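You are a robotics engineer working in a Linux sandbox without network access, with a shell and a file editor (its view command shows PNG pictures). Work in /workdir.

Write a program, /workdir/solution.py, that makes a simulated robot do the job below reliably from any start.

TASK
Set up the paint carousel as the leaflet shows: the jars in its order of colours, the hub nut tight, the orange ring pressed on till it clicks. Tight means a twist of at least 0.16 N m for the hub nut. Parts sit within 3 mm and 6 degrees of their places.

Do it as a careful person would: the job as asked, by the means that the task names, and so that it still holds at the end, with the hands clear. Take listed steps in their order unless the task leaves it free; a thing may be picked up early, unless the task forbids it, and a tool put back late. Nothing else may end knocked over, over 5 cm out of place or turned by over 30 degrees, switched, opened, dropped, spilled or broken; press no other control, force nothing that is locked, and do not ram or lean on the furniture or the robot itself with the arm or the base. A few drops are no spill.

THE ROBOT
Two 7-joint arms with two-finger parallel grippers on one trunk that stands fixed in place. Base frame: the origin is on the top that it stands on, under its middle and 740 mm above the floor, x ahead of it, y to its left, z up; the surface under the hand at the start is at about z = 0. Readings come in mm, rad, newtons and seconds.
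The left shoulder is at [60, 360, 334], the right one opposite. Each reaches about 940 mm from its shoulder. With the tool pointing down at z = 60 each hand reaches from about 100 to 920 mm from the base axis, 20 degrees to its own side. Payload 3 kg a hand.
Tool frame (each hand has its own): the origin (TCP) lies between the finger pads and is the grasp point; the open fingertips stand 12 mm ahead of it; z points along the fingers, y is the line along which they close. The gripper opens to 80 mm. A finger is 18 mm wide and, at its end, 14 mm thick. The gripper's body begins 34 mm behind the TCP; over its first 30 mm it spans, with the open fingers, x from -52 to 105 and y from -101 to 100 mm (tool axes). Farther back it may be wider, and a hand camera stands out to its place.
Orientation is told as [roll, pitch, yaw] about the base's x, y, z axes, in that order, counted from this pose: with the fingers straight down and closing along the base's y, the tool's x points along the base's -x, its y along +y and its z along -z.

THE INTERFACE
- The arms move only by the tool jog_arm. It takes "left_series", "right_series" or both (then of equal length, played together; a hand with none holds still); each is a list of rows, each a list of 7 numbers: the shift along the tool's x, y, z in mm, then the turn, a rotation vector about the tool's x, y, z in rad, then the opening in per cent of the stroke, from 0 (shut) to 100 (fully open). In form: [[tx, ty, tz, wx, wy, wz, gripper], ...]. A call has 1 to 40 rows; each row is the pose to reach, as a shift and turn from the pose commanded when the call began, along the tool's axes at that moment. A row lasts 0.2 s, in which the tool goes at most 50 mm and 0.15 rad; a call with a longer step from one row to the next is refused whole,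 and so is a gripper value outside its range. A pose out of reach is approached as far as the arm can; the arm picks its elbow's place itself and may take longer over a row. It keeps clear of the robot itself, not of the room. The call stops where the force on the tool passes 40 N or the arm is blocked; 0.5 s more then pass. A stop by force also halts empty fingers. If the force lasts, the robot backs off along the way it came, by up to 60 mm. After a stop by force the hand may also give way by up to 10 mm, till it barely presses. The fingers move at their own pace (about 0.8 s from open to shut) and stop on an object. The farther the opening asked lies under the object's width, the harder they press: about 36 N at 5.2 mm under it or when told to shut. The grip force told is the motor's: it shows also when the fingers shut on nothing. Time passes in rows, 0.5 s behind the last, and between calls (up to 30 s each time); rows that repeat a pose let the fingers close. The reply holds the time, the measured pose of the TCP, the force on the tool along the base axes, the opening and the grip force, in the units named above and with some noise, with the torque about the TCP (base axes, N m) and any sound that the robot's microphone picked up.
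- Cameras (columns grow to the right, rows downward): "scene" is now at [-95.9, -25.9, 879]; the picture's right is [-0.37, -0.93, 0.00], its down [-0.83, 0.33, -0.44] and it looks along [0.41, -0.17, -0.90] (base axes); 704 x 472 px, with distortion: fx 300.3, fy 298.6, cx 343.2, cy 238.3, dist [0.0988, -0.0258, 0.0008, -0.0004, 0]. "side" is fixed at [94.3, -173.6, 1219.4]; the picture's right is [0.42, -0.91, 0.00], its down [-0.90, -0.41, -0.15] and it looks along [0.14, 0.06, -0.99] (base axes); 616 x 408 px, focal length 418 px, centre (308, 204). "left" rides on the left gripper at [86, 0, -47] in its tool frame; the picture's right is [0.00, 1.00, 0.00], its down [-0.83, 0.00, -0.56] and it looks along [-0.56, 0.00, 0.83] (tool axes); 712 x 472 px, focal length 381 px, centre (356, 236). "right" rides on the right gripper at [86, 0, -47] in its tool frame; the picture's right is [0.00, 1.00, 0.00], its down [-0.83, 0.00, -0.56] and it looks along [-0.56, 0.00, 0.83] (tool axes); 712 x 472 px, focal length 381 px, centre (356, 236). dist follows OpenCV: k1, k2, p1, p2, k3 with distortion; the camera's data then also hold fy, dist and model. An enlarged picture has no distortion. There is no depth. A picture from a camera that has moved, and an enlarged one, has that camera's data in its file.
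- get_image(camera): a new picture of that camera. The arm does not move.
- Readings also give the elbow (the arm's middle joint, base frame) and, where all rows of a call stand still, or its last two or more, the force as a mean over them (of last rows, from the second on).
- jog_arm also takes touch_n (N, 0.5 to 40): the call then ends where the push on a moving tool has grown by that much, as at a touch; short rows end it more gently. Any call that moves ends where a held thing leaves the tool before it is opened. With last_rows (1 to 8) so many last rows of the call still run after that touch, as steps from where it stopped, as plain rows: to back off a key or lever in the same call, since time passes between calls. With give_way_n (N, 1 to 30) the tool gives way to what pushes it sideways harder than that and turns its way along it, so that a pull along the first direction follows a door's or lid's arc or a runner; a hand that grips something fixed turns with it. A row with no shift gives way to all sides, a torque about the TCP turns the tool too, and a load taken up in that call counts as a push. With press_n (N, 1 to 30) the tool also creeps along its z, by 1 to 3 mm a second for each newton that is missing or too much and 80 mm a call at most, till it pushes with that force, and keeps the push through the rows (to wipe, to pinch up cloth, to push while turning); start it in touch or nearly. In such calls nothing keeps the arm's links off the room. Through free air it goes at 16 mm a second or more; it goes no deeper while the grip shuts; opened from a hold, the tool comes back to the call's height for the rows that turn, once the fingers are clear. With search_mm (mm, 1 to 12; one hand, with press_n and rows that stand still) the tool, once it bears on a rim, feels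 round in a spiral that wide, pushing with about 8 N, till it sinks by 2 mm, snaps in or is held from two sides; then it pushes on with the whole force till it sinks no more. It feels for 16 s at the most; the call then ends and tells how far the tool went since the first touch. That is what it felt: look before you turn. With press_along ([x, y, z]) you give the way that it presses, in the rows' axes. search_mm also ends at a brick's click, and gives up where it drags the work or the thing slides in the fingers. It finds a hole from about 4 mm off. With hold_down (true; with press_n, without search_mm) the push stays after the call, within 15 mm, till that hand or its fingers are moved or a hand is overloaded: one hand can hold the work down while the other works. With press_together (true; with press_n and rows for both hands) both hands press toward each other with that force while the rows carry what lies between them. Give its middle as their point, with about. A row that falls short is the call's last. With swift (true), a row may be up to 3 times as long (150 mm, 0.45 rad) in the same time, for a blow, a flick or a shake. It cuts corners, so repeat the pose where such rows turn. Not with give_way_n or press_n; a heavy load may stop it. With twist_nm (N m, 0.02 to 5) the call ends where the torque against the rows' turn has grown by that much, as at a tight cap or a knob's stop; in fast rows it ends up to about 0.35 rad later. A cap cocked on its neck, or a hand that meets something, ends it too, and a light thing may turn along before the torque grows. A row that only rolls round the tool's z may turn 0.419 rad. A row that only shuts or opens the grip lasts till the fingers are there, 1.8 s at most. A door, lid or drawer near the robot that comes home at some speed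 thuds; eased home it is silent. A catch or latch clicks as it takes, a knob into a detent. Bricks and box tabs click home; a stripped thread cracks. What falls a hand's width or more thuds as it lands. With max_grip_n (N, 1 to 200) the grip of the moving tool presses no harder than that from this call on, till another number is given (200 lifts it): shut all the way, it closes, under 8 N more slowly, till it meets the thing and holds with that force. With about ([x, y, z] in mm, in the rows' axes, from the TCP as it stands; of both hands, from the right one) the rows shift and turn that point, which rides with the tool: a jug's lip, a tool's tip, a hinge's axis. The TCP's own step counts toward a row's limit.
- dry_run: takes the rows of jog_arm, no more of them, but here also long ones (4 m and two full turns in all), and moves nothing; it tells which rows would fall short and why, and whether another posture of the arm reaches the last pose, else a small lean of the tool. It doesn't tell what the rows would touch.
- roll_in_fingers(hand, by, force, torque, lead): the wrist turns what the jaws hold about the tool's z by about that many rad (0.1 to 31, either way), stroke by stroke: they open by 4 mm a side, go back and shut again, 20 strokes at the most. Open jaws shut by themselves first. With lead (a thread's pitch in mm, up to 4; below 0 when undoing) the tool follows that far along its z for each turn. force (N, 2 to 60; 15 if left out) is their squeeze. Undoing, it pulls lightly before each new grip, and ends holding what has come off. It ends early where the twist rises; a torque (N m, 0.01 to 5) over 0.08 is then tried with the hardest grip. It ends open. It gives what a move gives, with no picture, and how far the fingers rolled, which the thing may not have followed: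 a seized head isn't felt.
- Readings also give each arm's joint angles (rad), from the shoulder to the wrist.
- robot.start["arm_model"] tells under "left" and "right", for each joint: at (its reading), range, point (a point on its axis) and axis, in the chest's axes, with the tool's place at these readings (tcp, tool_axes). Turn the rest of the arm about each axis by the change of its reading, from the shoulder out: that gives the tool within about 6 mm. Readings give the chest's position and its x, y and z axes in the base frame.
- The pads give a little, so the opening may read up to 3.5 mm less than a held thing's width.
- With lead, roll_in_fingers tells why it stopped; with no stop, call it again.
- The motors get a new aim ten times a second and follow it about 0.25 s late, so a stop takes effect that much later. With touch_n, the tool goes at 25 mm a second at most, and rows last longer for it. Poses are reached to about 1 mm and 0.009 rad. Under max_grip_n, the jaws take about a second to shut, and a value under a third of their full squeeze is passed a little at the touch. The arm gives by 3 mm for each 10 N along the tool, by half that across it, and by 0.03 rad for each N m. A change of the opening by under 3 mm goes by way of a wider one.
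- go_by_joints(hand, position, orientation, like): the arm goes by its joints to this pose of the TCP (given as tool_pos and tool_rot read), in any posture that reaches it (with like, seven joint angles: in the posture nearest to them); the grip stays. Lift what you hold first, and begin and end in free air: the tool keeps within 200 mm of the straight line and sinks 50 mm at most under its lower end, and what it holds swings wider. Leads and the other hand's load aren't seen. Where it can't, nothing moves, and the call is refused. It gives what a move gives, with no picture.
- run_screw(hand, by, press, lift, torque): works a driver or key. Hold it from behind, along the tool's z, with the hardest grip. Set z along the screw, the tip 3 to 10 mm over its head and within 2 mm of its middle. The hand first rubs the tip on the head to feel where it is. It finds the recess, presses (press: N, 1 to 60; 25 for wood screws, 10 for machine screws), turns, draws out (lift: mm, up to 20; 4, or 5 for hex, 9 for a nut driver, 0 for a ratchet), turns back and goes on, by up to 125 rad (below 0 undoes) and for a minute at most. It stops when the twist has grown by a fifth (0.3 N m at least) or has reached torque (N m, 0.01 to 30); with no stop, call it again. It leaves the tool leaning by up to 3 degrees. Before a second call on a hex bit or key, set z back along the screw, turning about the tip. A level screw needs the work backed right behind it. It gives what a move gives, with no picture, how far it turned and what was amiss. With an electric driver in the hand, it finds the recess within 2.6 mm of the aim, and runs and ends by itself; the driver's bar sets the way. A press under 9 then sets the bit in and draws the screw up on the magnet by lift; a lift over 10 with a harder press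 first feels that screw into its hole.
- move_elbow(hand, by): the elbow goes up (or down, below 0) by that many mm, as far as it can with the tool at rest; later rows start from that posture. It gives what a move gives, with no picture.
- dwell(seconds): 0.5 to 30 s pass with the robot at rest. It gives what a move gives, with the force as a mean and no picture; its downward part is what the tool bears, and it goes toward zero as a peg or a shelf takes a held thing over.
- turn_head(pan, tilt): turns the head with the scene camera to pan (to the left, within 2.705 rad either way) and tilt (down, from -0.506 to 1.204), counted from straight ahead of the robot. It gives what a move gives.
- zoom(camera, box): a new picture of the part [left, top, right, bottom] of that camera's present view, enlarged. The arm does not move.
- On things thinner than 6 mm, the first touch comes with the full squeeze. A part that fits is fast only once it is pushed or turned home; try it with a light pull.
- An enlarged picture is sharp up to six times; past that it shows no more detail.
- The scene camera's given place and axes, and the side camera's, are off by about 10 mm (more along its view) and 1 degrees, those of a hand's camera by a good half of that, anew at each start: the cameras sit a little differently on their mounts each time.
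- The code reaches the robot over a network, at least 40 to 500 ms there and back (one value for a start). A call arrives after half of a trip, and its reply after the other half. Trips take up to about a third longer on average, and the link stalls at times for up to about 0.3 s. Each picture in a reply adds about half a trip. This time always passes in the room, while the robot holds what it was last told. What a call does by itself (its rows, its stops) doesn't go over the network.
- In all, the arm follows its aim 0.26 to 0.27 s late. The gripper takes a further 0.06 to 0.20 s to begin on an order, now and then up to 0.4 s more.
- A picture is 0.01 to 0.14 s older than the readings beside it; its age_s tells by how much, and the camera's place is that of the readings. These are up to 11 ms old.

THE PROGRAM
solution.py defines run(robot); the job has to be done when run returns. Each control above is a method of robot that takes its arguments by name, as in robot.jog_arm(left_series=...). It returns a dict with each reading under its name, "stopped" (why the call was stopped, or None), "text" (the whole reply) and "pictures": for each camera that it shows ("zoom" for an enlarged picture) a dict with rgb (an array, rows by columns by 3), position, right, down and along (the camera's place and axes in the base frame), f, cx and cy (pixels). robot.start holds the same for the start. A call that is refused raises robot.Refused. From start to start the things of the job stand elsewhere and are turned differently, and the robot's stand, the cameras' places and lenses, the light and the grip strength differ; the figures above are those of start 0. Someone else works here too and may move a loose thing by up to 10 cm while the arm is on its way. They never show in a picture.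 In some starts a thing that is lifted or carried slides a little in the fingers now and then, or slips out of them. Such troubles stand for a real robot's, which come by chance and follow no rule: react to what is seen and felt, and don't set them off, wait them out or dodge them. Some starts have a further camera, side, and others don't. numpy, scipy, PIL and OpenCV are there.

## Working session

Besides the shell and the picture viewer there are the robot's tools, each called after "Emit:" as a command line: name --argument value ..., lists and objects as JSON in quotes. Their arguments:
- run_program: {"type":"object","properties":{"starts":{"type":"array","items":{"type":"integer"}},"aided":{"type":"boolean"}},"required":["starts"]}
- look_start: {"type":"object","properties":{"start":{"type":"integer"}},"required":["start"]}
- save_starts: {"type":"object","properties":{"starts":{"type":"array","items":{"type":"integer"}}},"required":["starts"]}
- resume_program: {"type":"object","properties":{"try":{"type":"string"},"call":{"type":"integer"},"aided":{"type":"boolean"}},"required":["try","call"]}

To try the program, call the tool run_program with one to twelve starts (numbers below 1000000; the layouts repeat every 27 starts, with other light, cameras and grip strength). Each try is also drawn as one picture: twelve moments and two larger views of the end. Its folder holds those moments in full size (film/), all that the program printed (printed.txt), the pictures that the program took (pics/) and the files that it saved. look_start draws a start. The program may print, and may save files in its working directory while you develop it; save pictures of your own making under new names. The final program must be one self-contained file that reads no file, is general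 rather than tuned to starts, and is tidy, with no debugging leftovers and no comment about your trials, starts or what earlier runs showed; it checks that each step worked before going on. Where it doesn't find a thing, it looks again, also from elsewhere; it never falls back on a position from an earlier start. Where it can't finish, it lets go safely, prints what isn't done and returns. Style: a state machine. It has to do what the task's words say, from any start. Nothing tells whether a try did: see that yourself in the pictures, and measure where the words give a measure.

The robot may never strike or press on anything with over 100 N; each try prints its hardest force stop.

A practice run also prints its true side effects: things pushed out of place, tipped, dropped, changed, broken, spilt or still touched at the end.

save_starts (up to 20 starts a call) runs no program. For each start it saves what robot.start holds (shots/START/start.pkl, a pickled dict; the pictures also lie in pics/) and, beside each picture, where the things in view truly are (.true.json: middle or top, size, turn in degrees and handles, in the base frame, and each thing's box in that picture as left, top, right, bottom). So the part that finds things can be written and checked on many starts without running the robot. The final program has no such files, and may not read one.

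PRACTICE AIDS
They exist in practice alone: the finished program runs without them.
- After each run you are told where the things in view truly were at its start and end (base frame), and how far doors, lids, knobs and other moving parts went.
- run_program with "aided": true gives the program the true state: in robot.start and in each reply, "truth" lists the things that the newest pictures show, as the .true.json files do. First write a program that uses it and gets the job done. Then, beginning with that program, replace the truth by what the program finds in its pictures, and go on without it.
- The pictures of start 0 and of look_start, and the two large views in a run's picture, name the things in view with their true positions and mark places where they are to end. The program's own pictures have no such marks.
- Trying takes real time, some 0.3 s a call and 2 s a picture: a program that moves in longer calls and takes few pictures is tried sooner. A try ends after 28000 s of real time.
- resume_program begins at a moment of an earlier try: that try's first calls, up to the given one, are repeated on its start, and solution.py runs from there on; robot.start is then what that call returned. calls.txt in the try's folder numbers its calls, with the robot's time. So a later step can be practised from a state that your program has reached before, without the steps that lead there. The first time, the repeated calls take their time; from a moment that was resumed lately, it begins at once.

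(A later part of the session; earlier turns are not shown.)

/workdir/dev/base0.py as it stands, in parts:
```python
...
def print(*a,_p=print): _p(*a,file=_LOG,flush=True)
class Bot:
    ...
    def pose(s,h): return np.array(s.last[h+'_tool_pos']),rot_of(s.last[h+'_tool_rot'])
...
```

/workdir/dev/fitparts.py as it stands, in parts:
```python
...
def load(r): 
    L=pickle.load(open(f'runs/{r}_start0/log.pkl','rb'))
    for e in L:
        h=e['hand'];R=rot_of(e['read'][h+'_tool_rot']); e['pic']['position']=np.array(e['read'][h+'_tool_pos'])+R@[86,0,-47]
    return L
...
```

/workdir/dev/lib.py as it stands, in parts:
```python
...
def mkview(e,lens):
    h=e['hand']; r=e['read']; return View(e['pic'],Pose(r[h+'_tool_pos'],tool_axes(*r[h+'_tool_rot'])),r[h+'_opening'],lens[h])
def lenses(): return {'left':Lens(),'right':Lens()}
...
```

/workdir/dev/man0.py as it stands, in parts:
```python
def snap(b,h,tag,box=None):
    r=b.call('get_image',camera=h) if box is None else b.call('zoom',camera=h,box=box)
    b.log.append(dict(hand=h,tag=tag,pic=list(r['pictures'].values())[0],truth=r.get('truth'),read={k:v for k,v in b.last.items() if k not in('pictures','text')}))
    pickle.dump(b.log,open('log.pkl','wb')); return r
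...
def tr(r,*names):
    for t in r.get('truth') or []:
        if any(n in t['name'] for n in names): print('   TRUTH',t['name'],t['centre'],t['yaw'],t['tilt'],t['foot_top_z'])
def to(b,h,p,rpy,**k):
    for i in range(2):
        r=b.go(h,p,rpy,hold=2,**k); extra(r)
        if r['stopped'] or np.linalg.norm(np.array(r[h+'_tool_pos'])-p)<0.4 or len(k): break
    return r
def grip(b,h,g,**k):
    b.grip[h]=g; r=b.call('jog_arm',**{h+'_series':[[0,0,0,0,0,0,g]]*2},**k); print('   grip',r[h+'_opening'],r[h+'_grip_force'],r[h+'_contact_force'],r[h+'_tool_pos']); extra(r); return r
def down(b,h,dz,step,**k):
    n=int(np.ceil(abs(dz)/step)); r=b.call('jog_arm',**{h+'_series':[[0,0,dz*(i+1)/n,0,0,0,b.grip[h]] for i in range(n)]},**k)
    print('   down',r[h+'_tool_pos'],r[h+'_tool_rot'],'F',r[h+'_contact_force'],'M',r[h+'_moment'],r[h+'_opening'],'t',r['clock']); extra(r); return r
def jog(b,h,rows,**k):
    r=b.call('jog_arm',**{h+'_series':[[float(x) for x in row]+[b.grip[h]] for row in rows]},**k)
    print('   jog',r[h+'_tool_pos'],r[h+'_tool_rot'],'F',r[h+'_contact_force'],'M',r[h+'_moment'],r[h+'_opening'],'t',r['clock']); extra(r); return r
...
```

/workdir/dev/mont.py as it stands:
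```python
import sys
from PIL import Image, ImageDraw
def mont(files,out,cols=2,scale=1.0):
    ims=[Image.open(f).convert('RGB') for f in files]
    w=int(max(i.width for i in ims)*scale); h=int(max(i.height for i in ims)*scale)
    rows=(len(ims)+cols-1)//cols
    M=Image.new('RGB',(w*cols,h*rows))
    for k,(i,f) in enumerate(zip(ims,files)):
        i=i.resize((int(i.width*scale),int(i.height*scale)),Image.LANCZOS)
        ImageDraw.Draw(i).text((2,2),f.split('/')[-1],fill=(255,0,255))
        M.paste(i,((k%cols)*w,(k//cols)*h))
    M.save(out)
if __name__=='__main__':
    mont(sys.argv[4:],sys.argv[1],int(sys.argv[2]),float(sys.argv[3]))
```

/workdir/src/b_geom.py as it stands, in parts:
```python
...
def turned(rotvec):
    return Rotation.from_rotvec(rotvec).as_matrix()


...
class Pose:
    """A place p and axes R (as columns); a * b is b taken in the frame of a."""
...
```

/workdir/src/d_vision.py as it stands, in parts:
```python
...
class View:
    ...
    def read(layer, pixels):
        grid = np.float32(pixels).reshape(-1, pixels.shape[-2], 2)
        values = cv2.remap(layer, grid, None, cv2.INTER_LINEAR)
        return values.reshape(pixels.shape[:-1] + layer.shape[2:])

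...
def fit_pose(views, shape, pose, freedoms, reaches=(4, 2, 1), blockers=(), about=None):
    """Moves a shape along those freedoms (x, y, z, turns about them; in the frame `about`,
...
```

```bash
cd /workdir && grep -n -i "click\|sound\|thud" runs/023_start0/log.txt | cut -c1-250; python3 dev/mont.py v/a.png 2 0.8 runs/023_start0/pics/054_left.png runs/023_start0/pics/057_left.png runs/023_start0/pics/066_left.png runs/023_start0/pics/069_left.png; python3 - <<'E'
import pickle
L=pickle.load(open('runs/023_start0/log.pkl','rb'))
for e in L[-4:]:
    print(e['tag'],[ (t['name'],t['centre'],t['foot_top_z']) for t in e['truth'] if 'ring' in t['name'] or 'cup' in t['name']], [k for k in e['read'] if not k.startswith(('left','right'))])
E
```

```text
ring over [('thrust bearing', [94.0, -160.0, 6.0], [0.0, 12.0]), ('rinse cup', [286.0, -335.0, 33.0], [5.0, 61.0])] ['stopped', 'clock', 'chest position', 'chest axes', 'head pan, tilt', 'truth']
ring touch [('thrust bearing', [94.0, -160.0, 6.0], [0.0, 12.0]), ('rinse cup', [285.0, -335.0, 33.0], [5.0, 61.0])] ['stopped', 'clock', 'chest position', 'chest axes', 'head pan, tilt', 'truth']
ring pressed [('thrust bearing', [94.0, -160.0, 6.0], [0.0, 12.0]), ('rinse cup', [285.0, -336.0, 33.0], [5.0, 61.0])] ['stopped', 'clock', 'chest position', 'chest axes', 'head pan, tilt', 'truth']
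ring done [('thrust bearing', [94.0, -160.0, 6.0], [0.0, 12.0]), ('rinse cup', [285.0, -335.0, 33.0], [5.0, 61.0])] ['stopped', 'clock', 'chest position', 'chest axes', 'head pan, tilt', 'truth']
```

View /workdir/v/a.png

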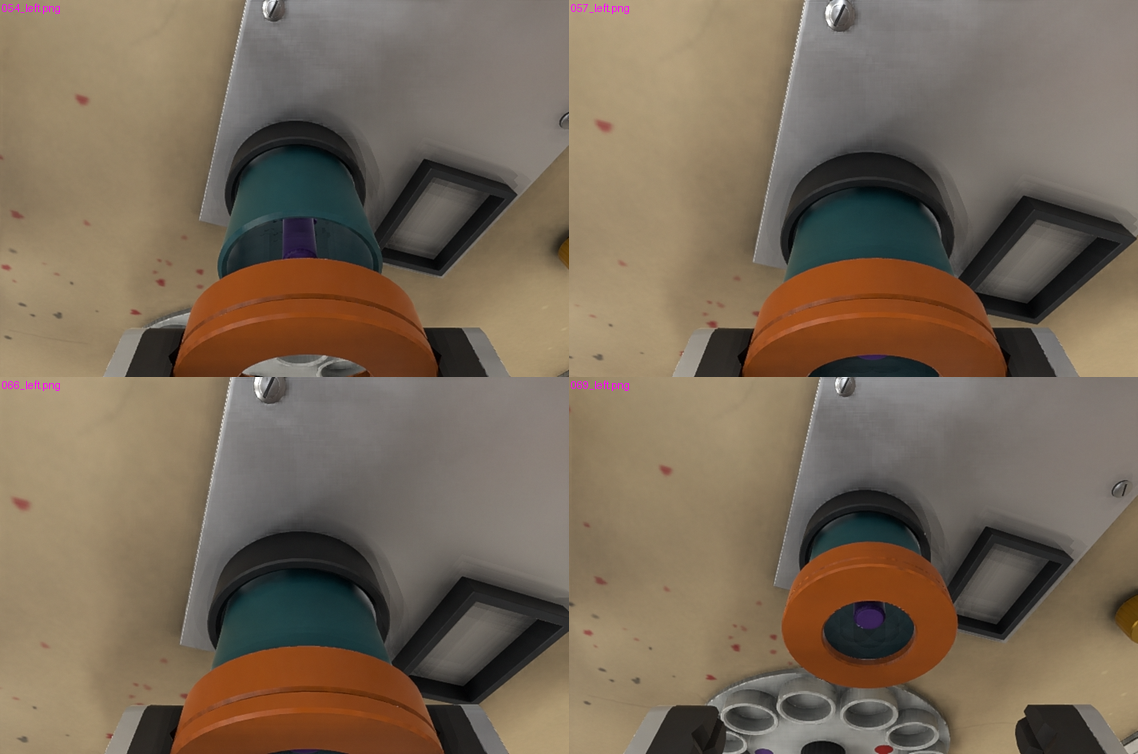

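```bash
cd /workdir && cat > /tmp/t3.py <<'E'
exec(open('/workdir/dev/lib.py').read())
L=pickle.load(open('runs/023_start0/log.pkl','rb')); le=lenses()
le['left'].mount=Pose([-4.2,-2.8,15.8],turned(np.array([-1.7,-3.2,7.5])/1000))
le['left'].table=np.float32([5.1,.13,-.25])
for e in L[-4:]:
    v=mkview(e,le); p=v.tool.p
    z={'ring over':p[2]-13.5,'ring touch':p[2]-13.5,'ring pressed':50,'ring done':50}[e['tag']]
    f=fit_pose([v],SHAPES['ring'],Pose([285.5,-335,z]),IN_SPACE,(4,2,1,1))
    print(e['tag'],p,f.pose.p,f.pose.R[:,2],f[1:])
E
python3 /tmp/t3.py; tail -n 8 runs/023_start0/calls.txt
cat > dev/e9.py <<'E'
def run(robot):
    b=Bot(robot); h='left'; b.grip[h]=38
    xy=(285.3,-334.7); yaw=-1.25
    to(b,h,[*xy,90],[0,0,yaw]); down(b,h,20,2,touch_n=4)
    for f in (10,20,25,30):
        r=jog(b,h,[[0]*6]*8,press_n=f)
    print(r['text'])
    for i in range(4): r=jog(b,h,[[0,0,0.8,0,0,0]]*3)
    down(b,h,-30,20); grip(b,h,100); snap(b,h,'ring done')
E
cat dev/base0.py dev/kin0.py dev/man0.py dev/e9.py > solution.py
```

```text
ring over [ 285.2 -334.9   95.4] [ 284.8  -334.3    83.42] [-0.01  0.02  1.  ] (np.float64(0.868421052631579), 38)
ring touch [ 285.4 -335.5   65.9] [ 285.51 -335.5    51.22] [ 0.01 -0.04  1.  ] (np.float64(0.868421052631579), 38)
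ring pressed [ 285.6 -336.7   61.1] [ 284.82 -335.04   52.09] [-0.    0.01  1.  ] (np.float64(0.9642857142857143), 28)
ring done [ 284.9 -334.7  105.8] [ 285.48 -335.09   50.66] [-0.01  0.    1.  ] (np.float64(0.8295454545454546), 88)
48 90.8 s jog_arm
49 93.2 s jog_arm
50 95.5 s jog_arm
51 97.9 s jog_arm
52 98.1 s get_image
53 100.5 s jog_arm
54 101.8 s jog_arm
55 102.1 s get_image
```

Emit:
resume_program --try "023_start0" --call 55 --aided true

```text
start 0: the program ran to its end; ended at 125 s after 14 calls; force stops 1, the hardest at 40 N; side effects: none; picture: runs/024_start0/film.png
truly, at the start (base frame, mm): thrust bearing middle [94.0, -160.0, 6.0], turned 36.0 degrees; turntable middle [321.0, -549.0, 16.0], turned 112.0 degrees; red paint jar middle [86.0, 46.0, 21.0], turned 6.0 degrees; orange paint jar middle [241.0, 78.0, 21.0], turned -119.0 degrees; yellow paint jar middle [392.0, 331.0, 21.0], turned 142.0 degrees; green paint jar middle [301.0, 149.0, 21.0], turned 138.0 degrees; teal paint jar middle [438.0, 85.0, 21.0], turned 11.0 degrees; blue paint jar middle [361.0, 38.0, 21.0], turned -153.0 degrees; purple paint jar middle [325.0, -32.0, 21.0], turned -44.0 degrees; pink paint jar middle [482.0, -85.0, 21.0], turned -102.0 degrees; brown paint jar middle [170.0, 20.0, 21.0], turned 125.0 degrees; black paint jar middle [202.0, 152.0, 21.0], turned 160.0 degrees; grey paint jar middle [387.0, 245.0, 21.0], turned 169.0 degrees; white paint jar middle [216.0, -163.0, 21.0], turned 16.0 degrees; rinse cup middle [512.0, 5.0, 28.0], turned -110.0 degrees; brush scrubber middle [419.0, -37.0, 24.0], turned 84.0 degrees
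truly, at the end (base frame, mm): thrust bearing middle [94.0, -160.0, 6.0], turned 36.0 degrees; turntable middle [321.0, -549.0, 16.0], turned 112.0 degrees; red paint jar middle [86.0, 46.0, 21.0], turned 6.0 degrees; orange paint jar middle [241.0, 78.0, 21.0], turned -119.0 degrees; yellow paint jar middle [392.0, 331.0, 21.0], turned 142.0 degrees; green paint jar middle [301.0, 149.0, 21.0], turned 138.0 degrees; teal paint jar middle [438.0, 85.0, 21.0], turned 11.0 degrees; blue paint jar middle [361.0, 38.0, 21.0], turned -153.0 degrees; purple paint jar middle [325.0, -32.0, 21.0], turned -44.0 degrees; pink paint jar middle [482.0, -85.0, 21.0], turned -102.0 degrees; brown paint jar middle [170.0, 20.0, 21.0], turned 125.0 degrees; black paint jar middle [202.0, 152.0, 21.0], turned 160.0 degrees; grey paint jar middle [387.0, 245.0, 21.0], turned 169.0 degrees; white paint jar middle [216.0, -163.0, 21.0], turned 16.0 degrees; rinse cup middle [285.0, -335.0, 33.0], turned -154.0 degrees; brush scrubber middle [284.0, -335.0, 33.0], turned 47.0 degrees
```

```bash
cd /workdir && cut -c1-200 runs/024_start0/log.txt | grep -v "^get_image\|^jog_arm {} " | tail -n 52
```

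```text
   -> [285.0, -334.9, 90.2] [0.003, 0.002, -1.25] F [0.2, -0.1, -0.2] M [-0.03, 0.01, -0.03] open 30.2 0.1 t 104.5
   EXTRA ['left_mean force: [0.18, 0.01, -0.13]', 'right_mean force: [0.18, -0.19, 0.19]']
jog_arm {'touch_n': 4} 1.1s [] stopped in row 9 (left hand): the force on the tool changed by as much as was asked; the commanded pose now lies on the row's line, as far along as the tool got
   down [285.4, -335.2, 77.5] [0.003, 0.002, -1.25] F [0.7, 0.0, 0.4] M [-0.02, 0.01, -0.04] 30.2 t 107.0
   EXTRA ["stopped in row 9 (left hand): the force on the tool changed by as much as was asked; the commanded pose now lies on the row's line, as far along as the tool got"]
jog_arm {'press_n': 10} 1.7s [] None
   jog [285.5, -335.5, 77.3] [0.003, 0.003, -1.25] F [-1.5, 4.0, 10.7] M [0.08, 0.1, -0.01] 30.3 t 109.3
   EXTRA ['left_mean force: [-0.86, 4.12, 9.63]', 'right_mean force: [-0.03, 0.15, -0.31]']
jog_arm {'press_n': 20} 2.0s [] None
   jog [285.5, -335.5, 77.2] [0.002, 0.002, -1.252] F [-1.8, 6.1, 19.2] M [0.18, 0.11, 0.01] 30.3 t 111.6
   EXTRA ['left_mean force: [-1.91, 7.2, 18.87]', 'right_mean force: [0.05, -0.02, 0.02]']
jog_arm {'press_n': 25} 1.9s [] None
   jog [285.5, -335.6, 77.2] [0.002, 0.002, -1.252] F [-2.9, 8.1, 25.5] M [0.27, 0.13, 0.0] 30.2 t 114.0
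   EXTRA ['left_mean force: [-2.54, 8.13, 24.67]', 'right_mean force: [0.06, 0.1, -0.08]']
jog_arm {'press_n': 30} 1.9s [] None
   jog [285.5, -335.7, 77.1] [0.002, 0.004, -1.252] F [-2.9, 11.0, 30.8] M [0.32, 0.13, 0.0] 30.2 t 116.3
   EXTRA ['left_mean force: [-3.17, 10.51, 29.78]', 'right_mean force: [-0.03, -0.09, -0.05]']
clock: 116.3
left_tool_pos: [285.5, -335.7, 77.1]
left_tool_rot: [0.002, 0.004, -1.252]
left_contact_force: [-2.9, 11.0, 30.8]
left_mean force: [-3.17, 10.51, 29.78]
left_moment: [0.32, 0.13, 0.0]
left_opening: 30.2
left_grip_force: 0.1
left_joint angles: [0.534, 1.363, 1.201, 1.304, -1.26, 1.285, 0.503]
left_elbow: [291.2, 134.4, 369.9]
right_tool_pos: [300.5, -779.5, 410.1]
right_tool_rot: [0.002, 0.002, -1.051]
right_contact_force: [-0.1, -0.4, 0.0]
right_mean force: [-0.03, -0.09, -0.05]
right_moment: [-0.01, -0.02, 0.01]
right_opening: 80.0
right_grip_force: 0.0
right_joint angles: [-1.014, -0.237, -0.033, 2.131, -0.007, 1.25, 0.005]
right_elbow: [63.1, -366.4, 658.3]
left joints allow a turn about the tool's z of: [4.014, -1.571]
chest position: [-0.2, 0.2, 333.9]
chest axes: [[1.0, 0.0, 0.0003], [0.0, 1.0, -0.0003], [-0.0003, 0.0003, 1.0]]
head pan, tilt: [-0.384, 1.11]
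   jog [285.5, -335.7, 77.1] [0.002, 0.004, -1.252] F [-3.4, 10.9, 31.4] M [0.32, 0.15, -0.01] 30.2 t 117.7
   EXTRA ['left_mean force: [-3.11, 11.16, 31.25]', 'right_mean force: [0.08, -0.16, 0.0]']
   jog [285.5, -335.7, 77.1] [0.002, 0.004, -1.252] F [-3.5, 11.8, 32.3] M [0.34, 0.15, 0.0] 30.2 t 119.0
   EXTRA ['left_mean force: [-3.31, 12.47, 32.8]', 'right_mean force: [0.02, -0.1, 0.03]']
   jog [285.5, -335.7, 77.1] [0.002, 0.004, -1.252] F [-3.8, 12.3, 34.8] M [0.4, 0.16, 0.0] 30.2 t 120.3
   EXTRA ['left_mean force: [-3.11, 12.96, 35.04]', 'right_mean force: [0.06, -0.34, 0.13]']
   jog [285.2, -335.9, 77.6] [0.004, 0.005, -1.251] F [-0.8, 0.6, 2.0] M [-0.04, -0.02, -0.02] 30.2 t 121.5
   EXTRA ['left_mean force: [-4.36, 15.2, 37.82]', 'right_mean force: [-0.36, 0.28, -0.75]', 'stops so far: 1, the hardest at 40 N', 'stopped in row 3 (left hand): the force on the tool passed its lim
   down [285.7, -335.4, 106.7] [0.005, 0.002, -1.25] F [0.1, 0.1, -0.4] M [0.02, 0.03, 0.01] 30.2 t 122.7
   EXTRA ['stops so far: 1, the hardest at 40 N']
   grip 79.7 0.2 [-0.8, 0.8, 0.1] [285.8, -335.3, 106.8]
   EXTRA ['left_mean force: [0.15, 0.04, -0.22]', 'right_mean force: [0.21, -0.04, -0.21]', 'stops so far: 1, the hardest at 40 N']
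```

```bash
cd /workdir && grep -l -i "heard\|sound\|microph\|thud" runs/*/log.txt runs/*/printed.txt; grep -h -o -i "EXTRA.*" runs/023_start0/log.txt | sed 's/left_mean force[^]]*\]//; s/right_mean force[^]]*\]//' | sort | uniq -c | cut -c1-200; tail -n 2 runs/024_start0/calls.txt
cat > dev/e9.py <<'E'
def run(robot):
    b=Bot(robot); h='left'; b.grip[h]=100
    xy=(285.3,-334.9); yaw=-1.25
    to(b,h,[*xy,65],[0,0,yaw]); grip(b,h,0,max_grip_n=30)
    r=down(b,h,-12,2); tr(snap(b,h,'pull'),'cup'); print({k:v for k,v in r.items() if not k.startswith(('left','right','truth','text'))})
    r=down(b,h,16,1); print(r['text'][-400:]); tr(snap(b,h,'back'),'cup')
    grip(b,h,100); down(b,h,-40,20)
E
cat dev/base0.py dev/kin0.py dev/man0.py dev/e9.py > solution.py
```

```text
runs/023_start0/log.txt
      1 EXTRA ["stopped in row 18 (left hand): the force on the tool changed by as much as was asked; the commanded pose now lies on the row's line, as far along as the tool got"]
      1 EXTRA ['', '', 'heard: snap']
     24 EXTRA ['', '']
68 124.2 s jog_arm
69 124.4 s get_image
```

```bash
cd /workdir && grep -n -B4 -A2 "heard" runs/023_start0/log.txt | cut -c1-200
```

```text
113-   jog [285.7, -335.9, 65.6] [-0.005, -0.005, -1.251] F [-0.1, 0.3, 9.4] M [0.04, 0.03, -0.02] 58.8 t 88.5
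114-   EXTRA ['left_mean force: [-0.78, 0.88, 9.05]', 'right_mean force: [0.08, -0.05, 0.02]']
115-jog_arm {'press_n': 15} 1.9s [] None
116-   jog [285.6, -335.8, 64.4] [-0.004, -0.007, -1.251] F [-1.3, 2.6, 13.6] M [0.02, 0.03, -0.01] 59.0 t 90.8
117:   EXTRA ['left_mean force: [-1.3, 4.65, 13.69]', 'right_mean force: [0.07, 0.1, 0.06]', 'heard: snap']
118-jog_arm {'press_n': 20} 2.1s [] None
119-   jog [285.6, -336.1, 64.1] [0.0, -0.007, -1.25] F [0.2, 5.9, 19.2] M [0.01, -0.08, -0.02] 59.0 t 93.2
```

```bash
cd /workdir
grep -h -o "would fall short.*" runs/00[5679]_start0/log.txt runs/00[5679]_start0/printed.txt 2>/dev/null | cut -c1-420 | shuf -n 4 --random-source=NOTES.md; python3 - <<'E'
import pickle
s=pickle.load(open('/workdir/shots/0/start.pkl','rb'))
print([k for k in s]); m=s['arm_model']['left']; print(m['range'],m['axis'][6],m['tool_axes']); m=s['arm_model']['right']; print(m['range'],m['axis'][6])
L=pickle.load(open('/workdir/runs/023_start0/log.pkl','rb')); print([k for k in L[-1]['read'] if 'allow' in k])
for i in range(14):
    s=pickle.load(open(f'/workdir/shots/{i}/start.pkl','rb')); print(i,s['left_tool_pos'],s['left_tool_rot'],s['right_tool_pos'],s['right_tool_rot'],s['left_opening'])
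E
```

```text
['stopped', 'text', 'clock', 'left_tool_pos', 'left_tool_rot', 'left_contact_force', 'left_moment', 'left_opening', 'left_grip_force', 'left_joint angles', 'left_elbow', 'right_tool_pos', 'right_tool_rot', 'right_contact_force', 'right_moment', 'right_opening', 'right_grip_force', 'right_joint angles', 'right_elbow', 'chest position', 'chest axes', 'head pan, tilt', 'pictures', 'arm_model']
[[-2.86234, 2.86234], [-1.72788, 1.72788], [-2.86234, 2.86234], [0.10472, 3.03687], [-2.86234, 2.86234], [-0.57596, 3.12414], [-3.64774, 2.07694]] [-0.0001, 0.0, 1.0] [[-1.0, 0.0, -0.0001], [0.0, 1.0, 0.0], [0.0001, 0.0, -1.0]]
[[-2.86234, 2.86234], [-1.72788, 1.72788], [-2.86234, 2.86234], [0.10472, 3.03687], [-2.86234, 2.86234], [-0.57596, 3.12414], [-3.64774, 2.07694]] [-0.0001, 0.0, -1.0]
["left joints allow a turn about the tool's z of"]
0 [562.0, 203.6, 345.9] [0.0, 0.0, 0.0] [473.6, -221.8, 376.8] [0.0, 0.0, 0.0] 79.8
1 [502.7, 200.3, 303.2] [0.0, 0.0, 0.0] [694.4, -359.9, 302.8] [0.0, 0.0, 0.0] 79.8
2 [529.9, 322.6, 302.9] [0.0, 0.0, 0.0] [694.2, -360.3, 302.8] [0.0, 0.0, 0.0] 79.9
3 [570.8, 92.3, 304.9] [0.0, 0.0, 0.0] [475.3, -251.2, 357.7] [0.0, 0.0, 0.0] 80.2
4 [299.9, 452.4, 346.1] [0.0, 0.0, 0.0] [655.3, 10.3, 310.5] [0.0, 0.0, -0.002] 80.1
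5 [657.3, 118.0, 373.9] [0.0, 0.0, 0.0] [469.2, -275.0, 334.8] [0.0, 0.0, -0.002] 80.0
6 [565.1, 368.8, 350.7] [0.0, 0.0, 0.0] [478.3, -81.1, 361.5] [0.0, 0.0, 0.0] 79.9
7 [612.8, 191.5, 389.3] [0.0, 0.0, 0.0] [527.8, -294.3, 281.7] [0.0, 0.0, 0.0] 80.0
8 [524.9, 295.9, 314.6] [0.0, 0.0, 0.0] [579.4, -203.4, 358.3] [0.0, 0.0, 0.0] 79.9
9 [568.4, 308.3, 355.5] [0.0, 0.0, 0.0] [514.7, -184.1, 340.9] [0.0, 0.0, 0.0] 79.6
10 [542.9, 201.5, 319.1] [0.0, 0.0, 0.0] [477.7, -282.4, 350.7] [0.0, 0.0, 0.0] 79.9
11 [397.5, 475.3, 390.8] [0.0, 0.0, 0.0] [552.9, 81.1, 367.3] [0.0, 0.0, 0.0] 80.0
12 [499.2, 246.0, 370.3] [0.0, 0.0, 0.0] [575.1, -243.2, 310.0] [0.0, 0.0, 0.0] 79.9
13 [607.9, 314.1, 307.9] [0.0, 0.0, 0.0] [694.6, -360.0, 307.8] [0.0, 0.0, 0.0] 79.9
```

```bash
cd /workdir && python3 dev/mont.py v/a.png 2 0.9 runs/010_start0/pics/006_left.png runs/010_start0/pics/009_left.png runs/010_start0/pics/014_right.png runs/010_start0/pics/018_right.png
```

```text
(no output)
```

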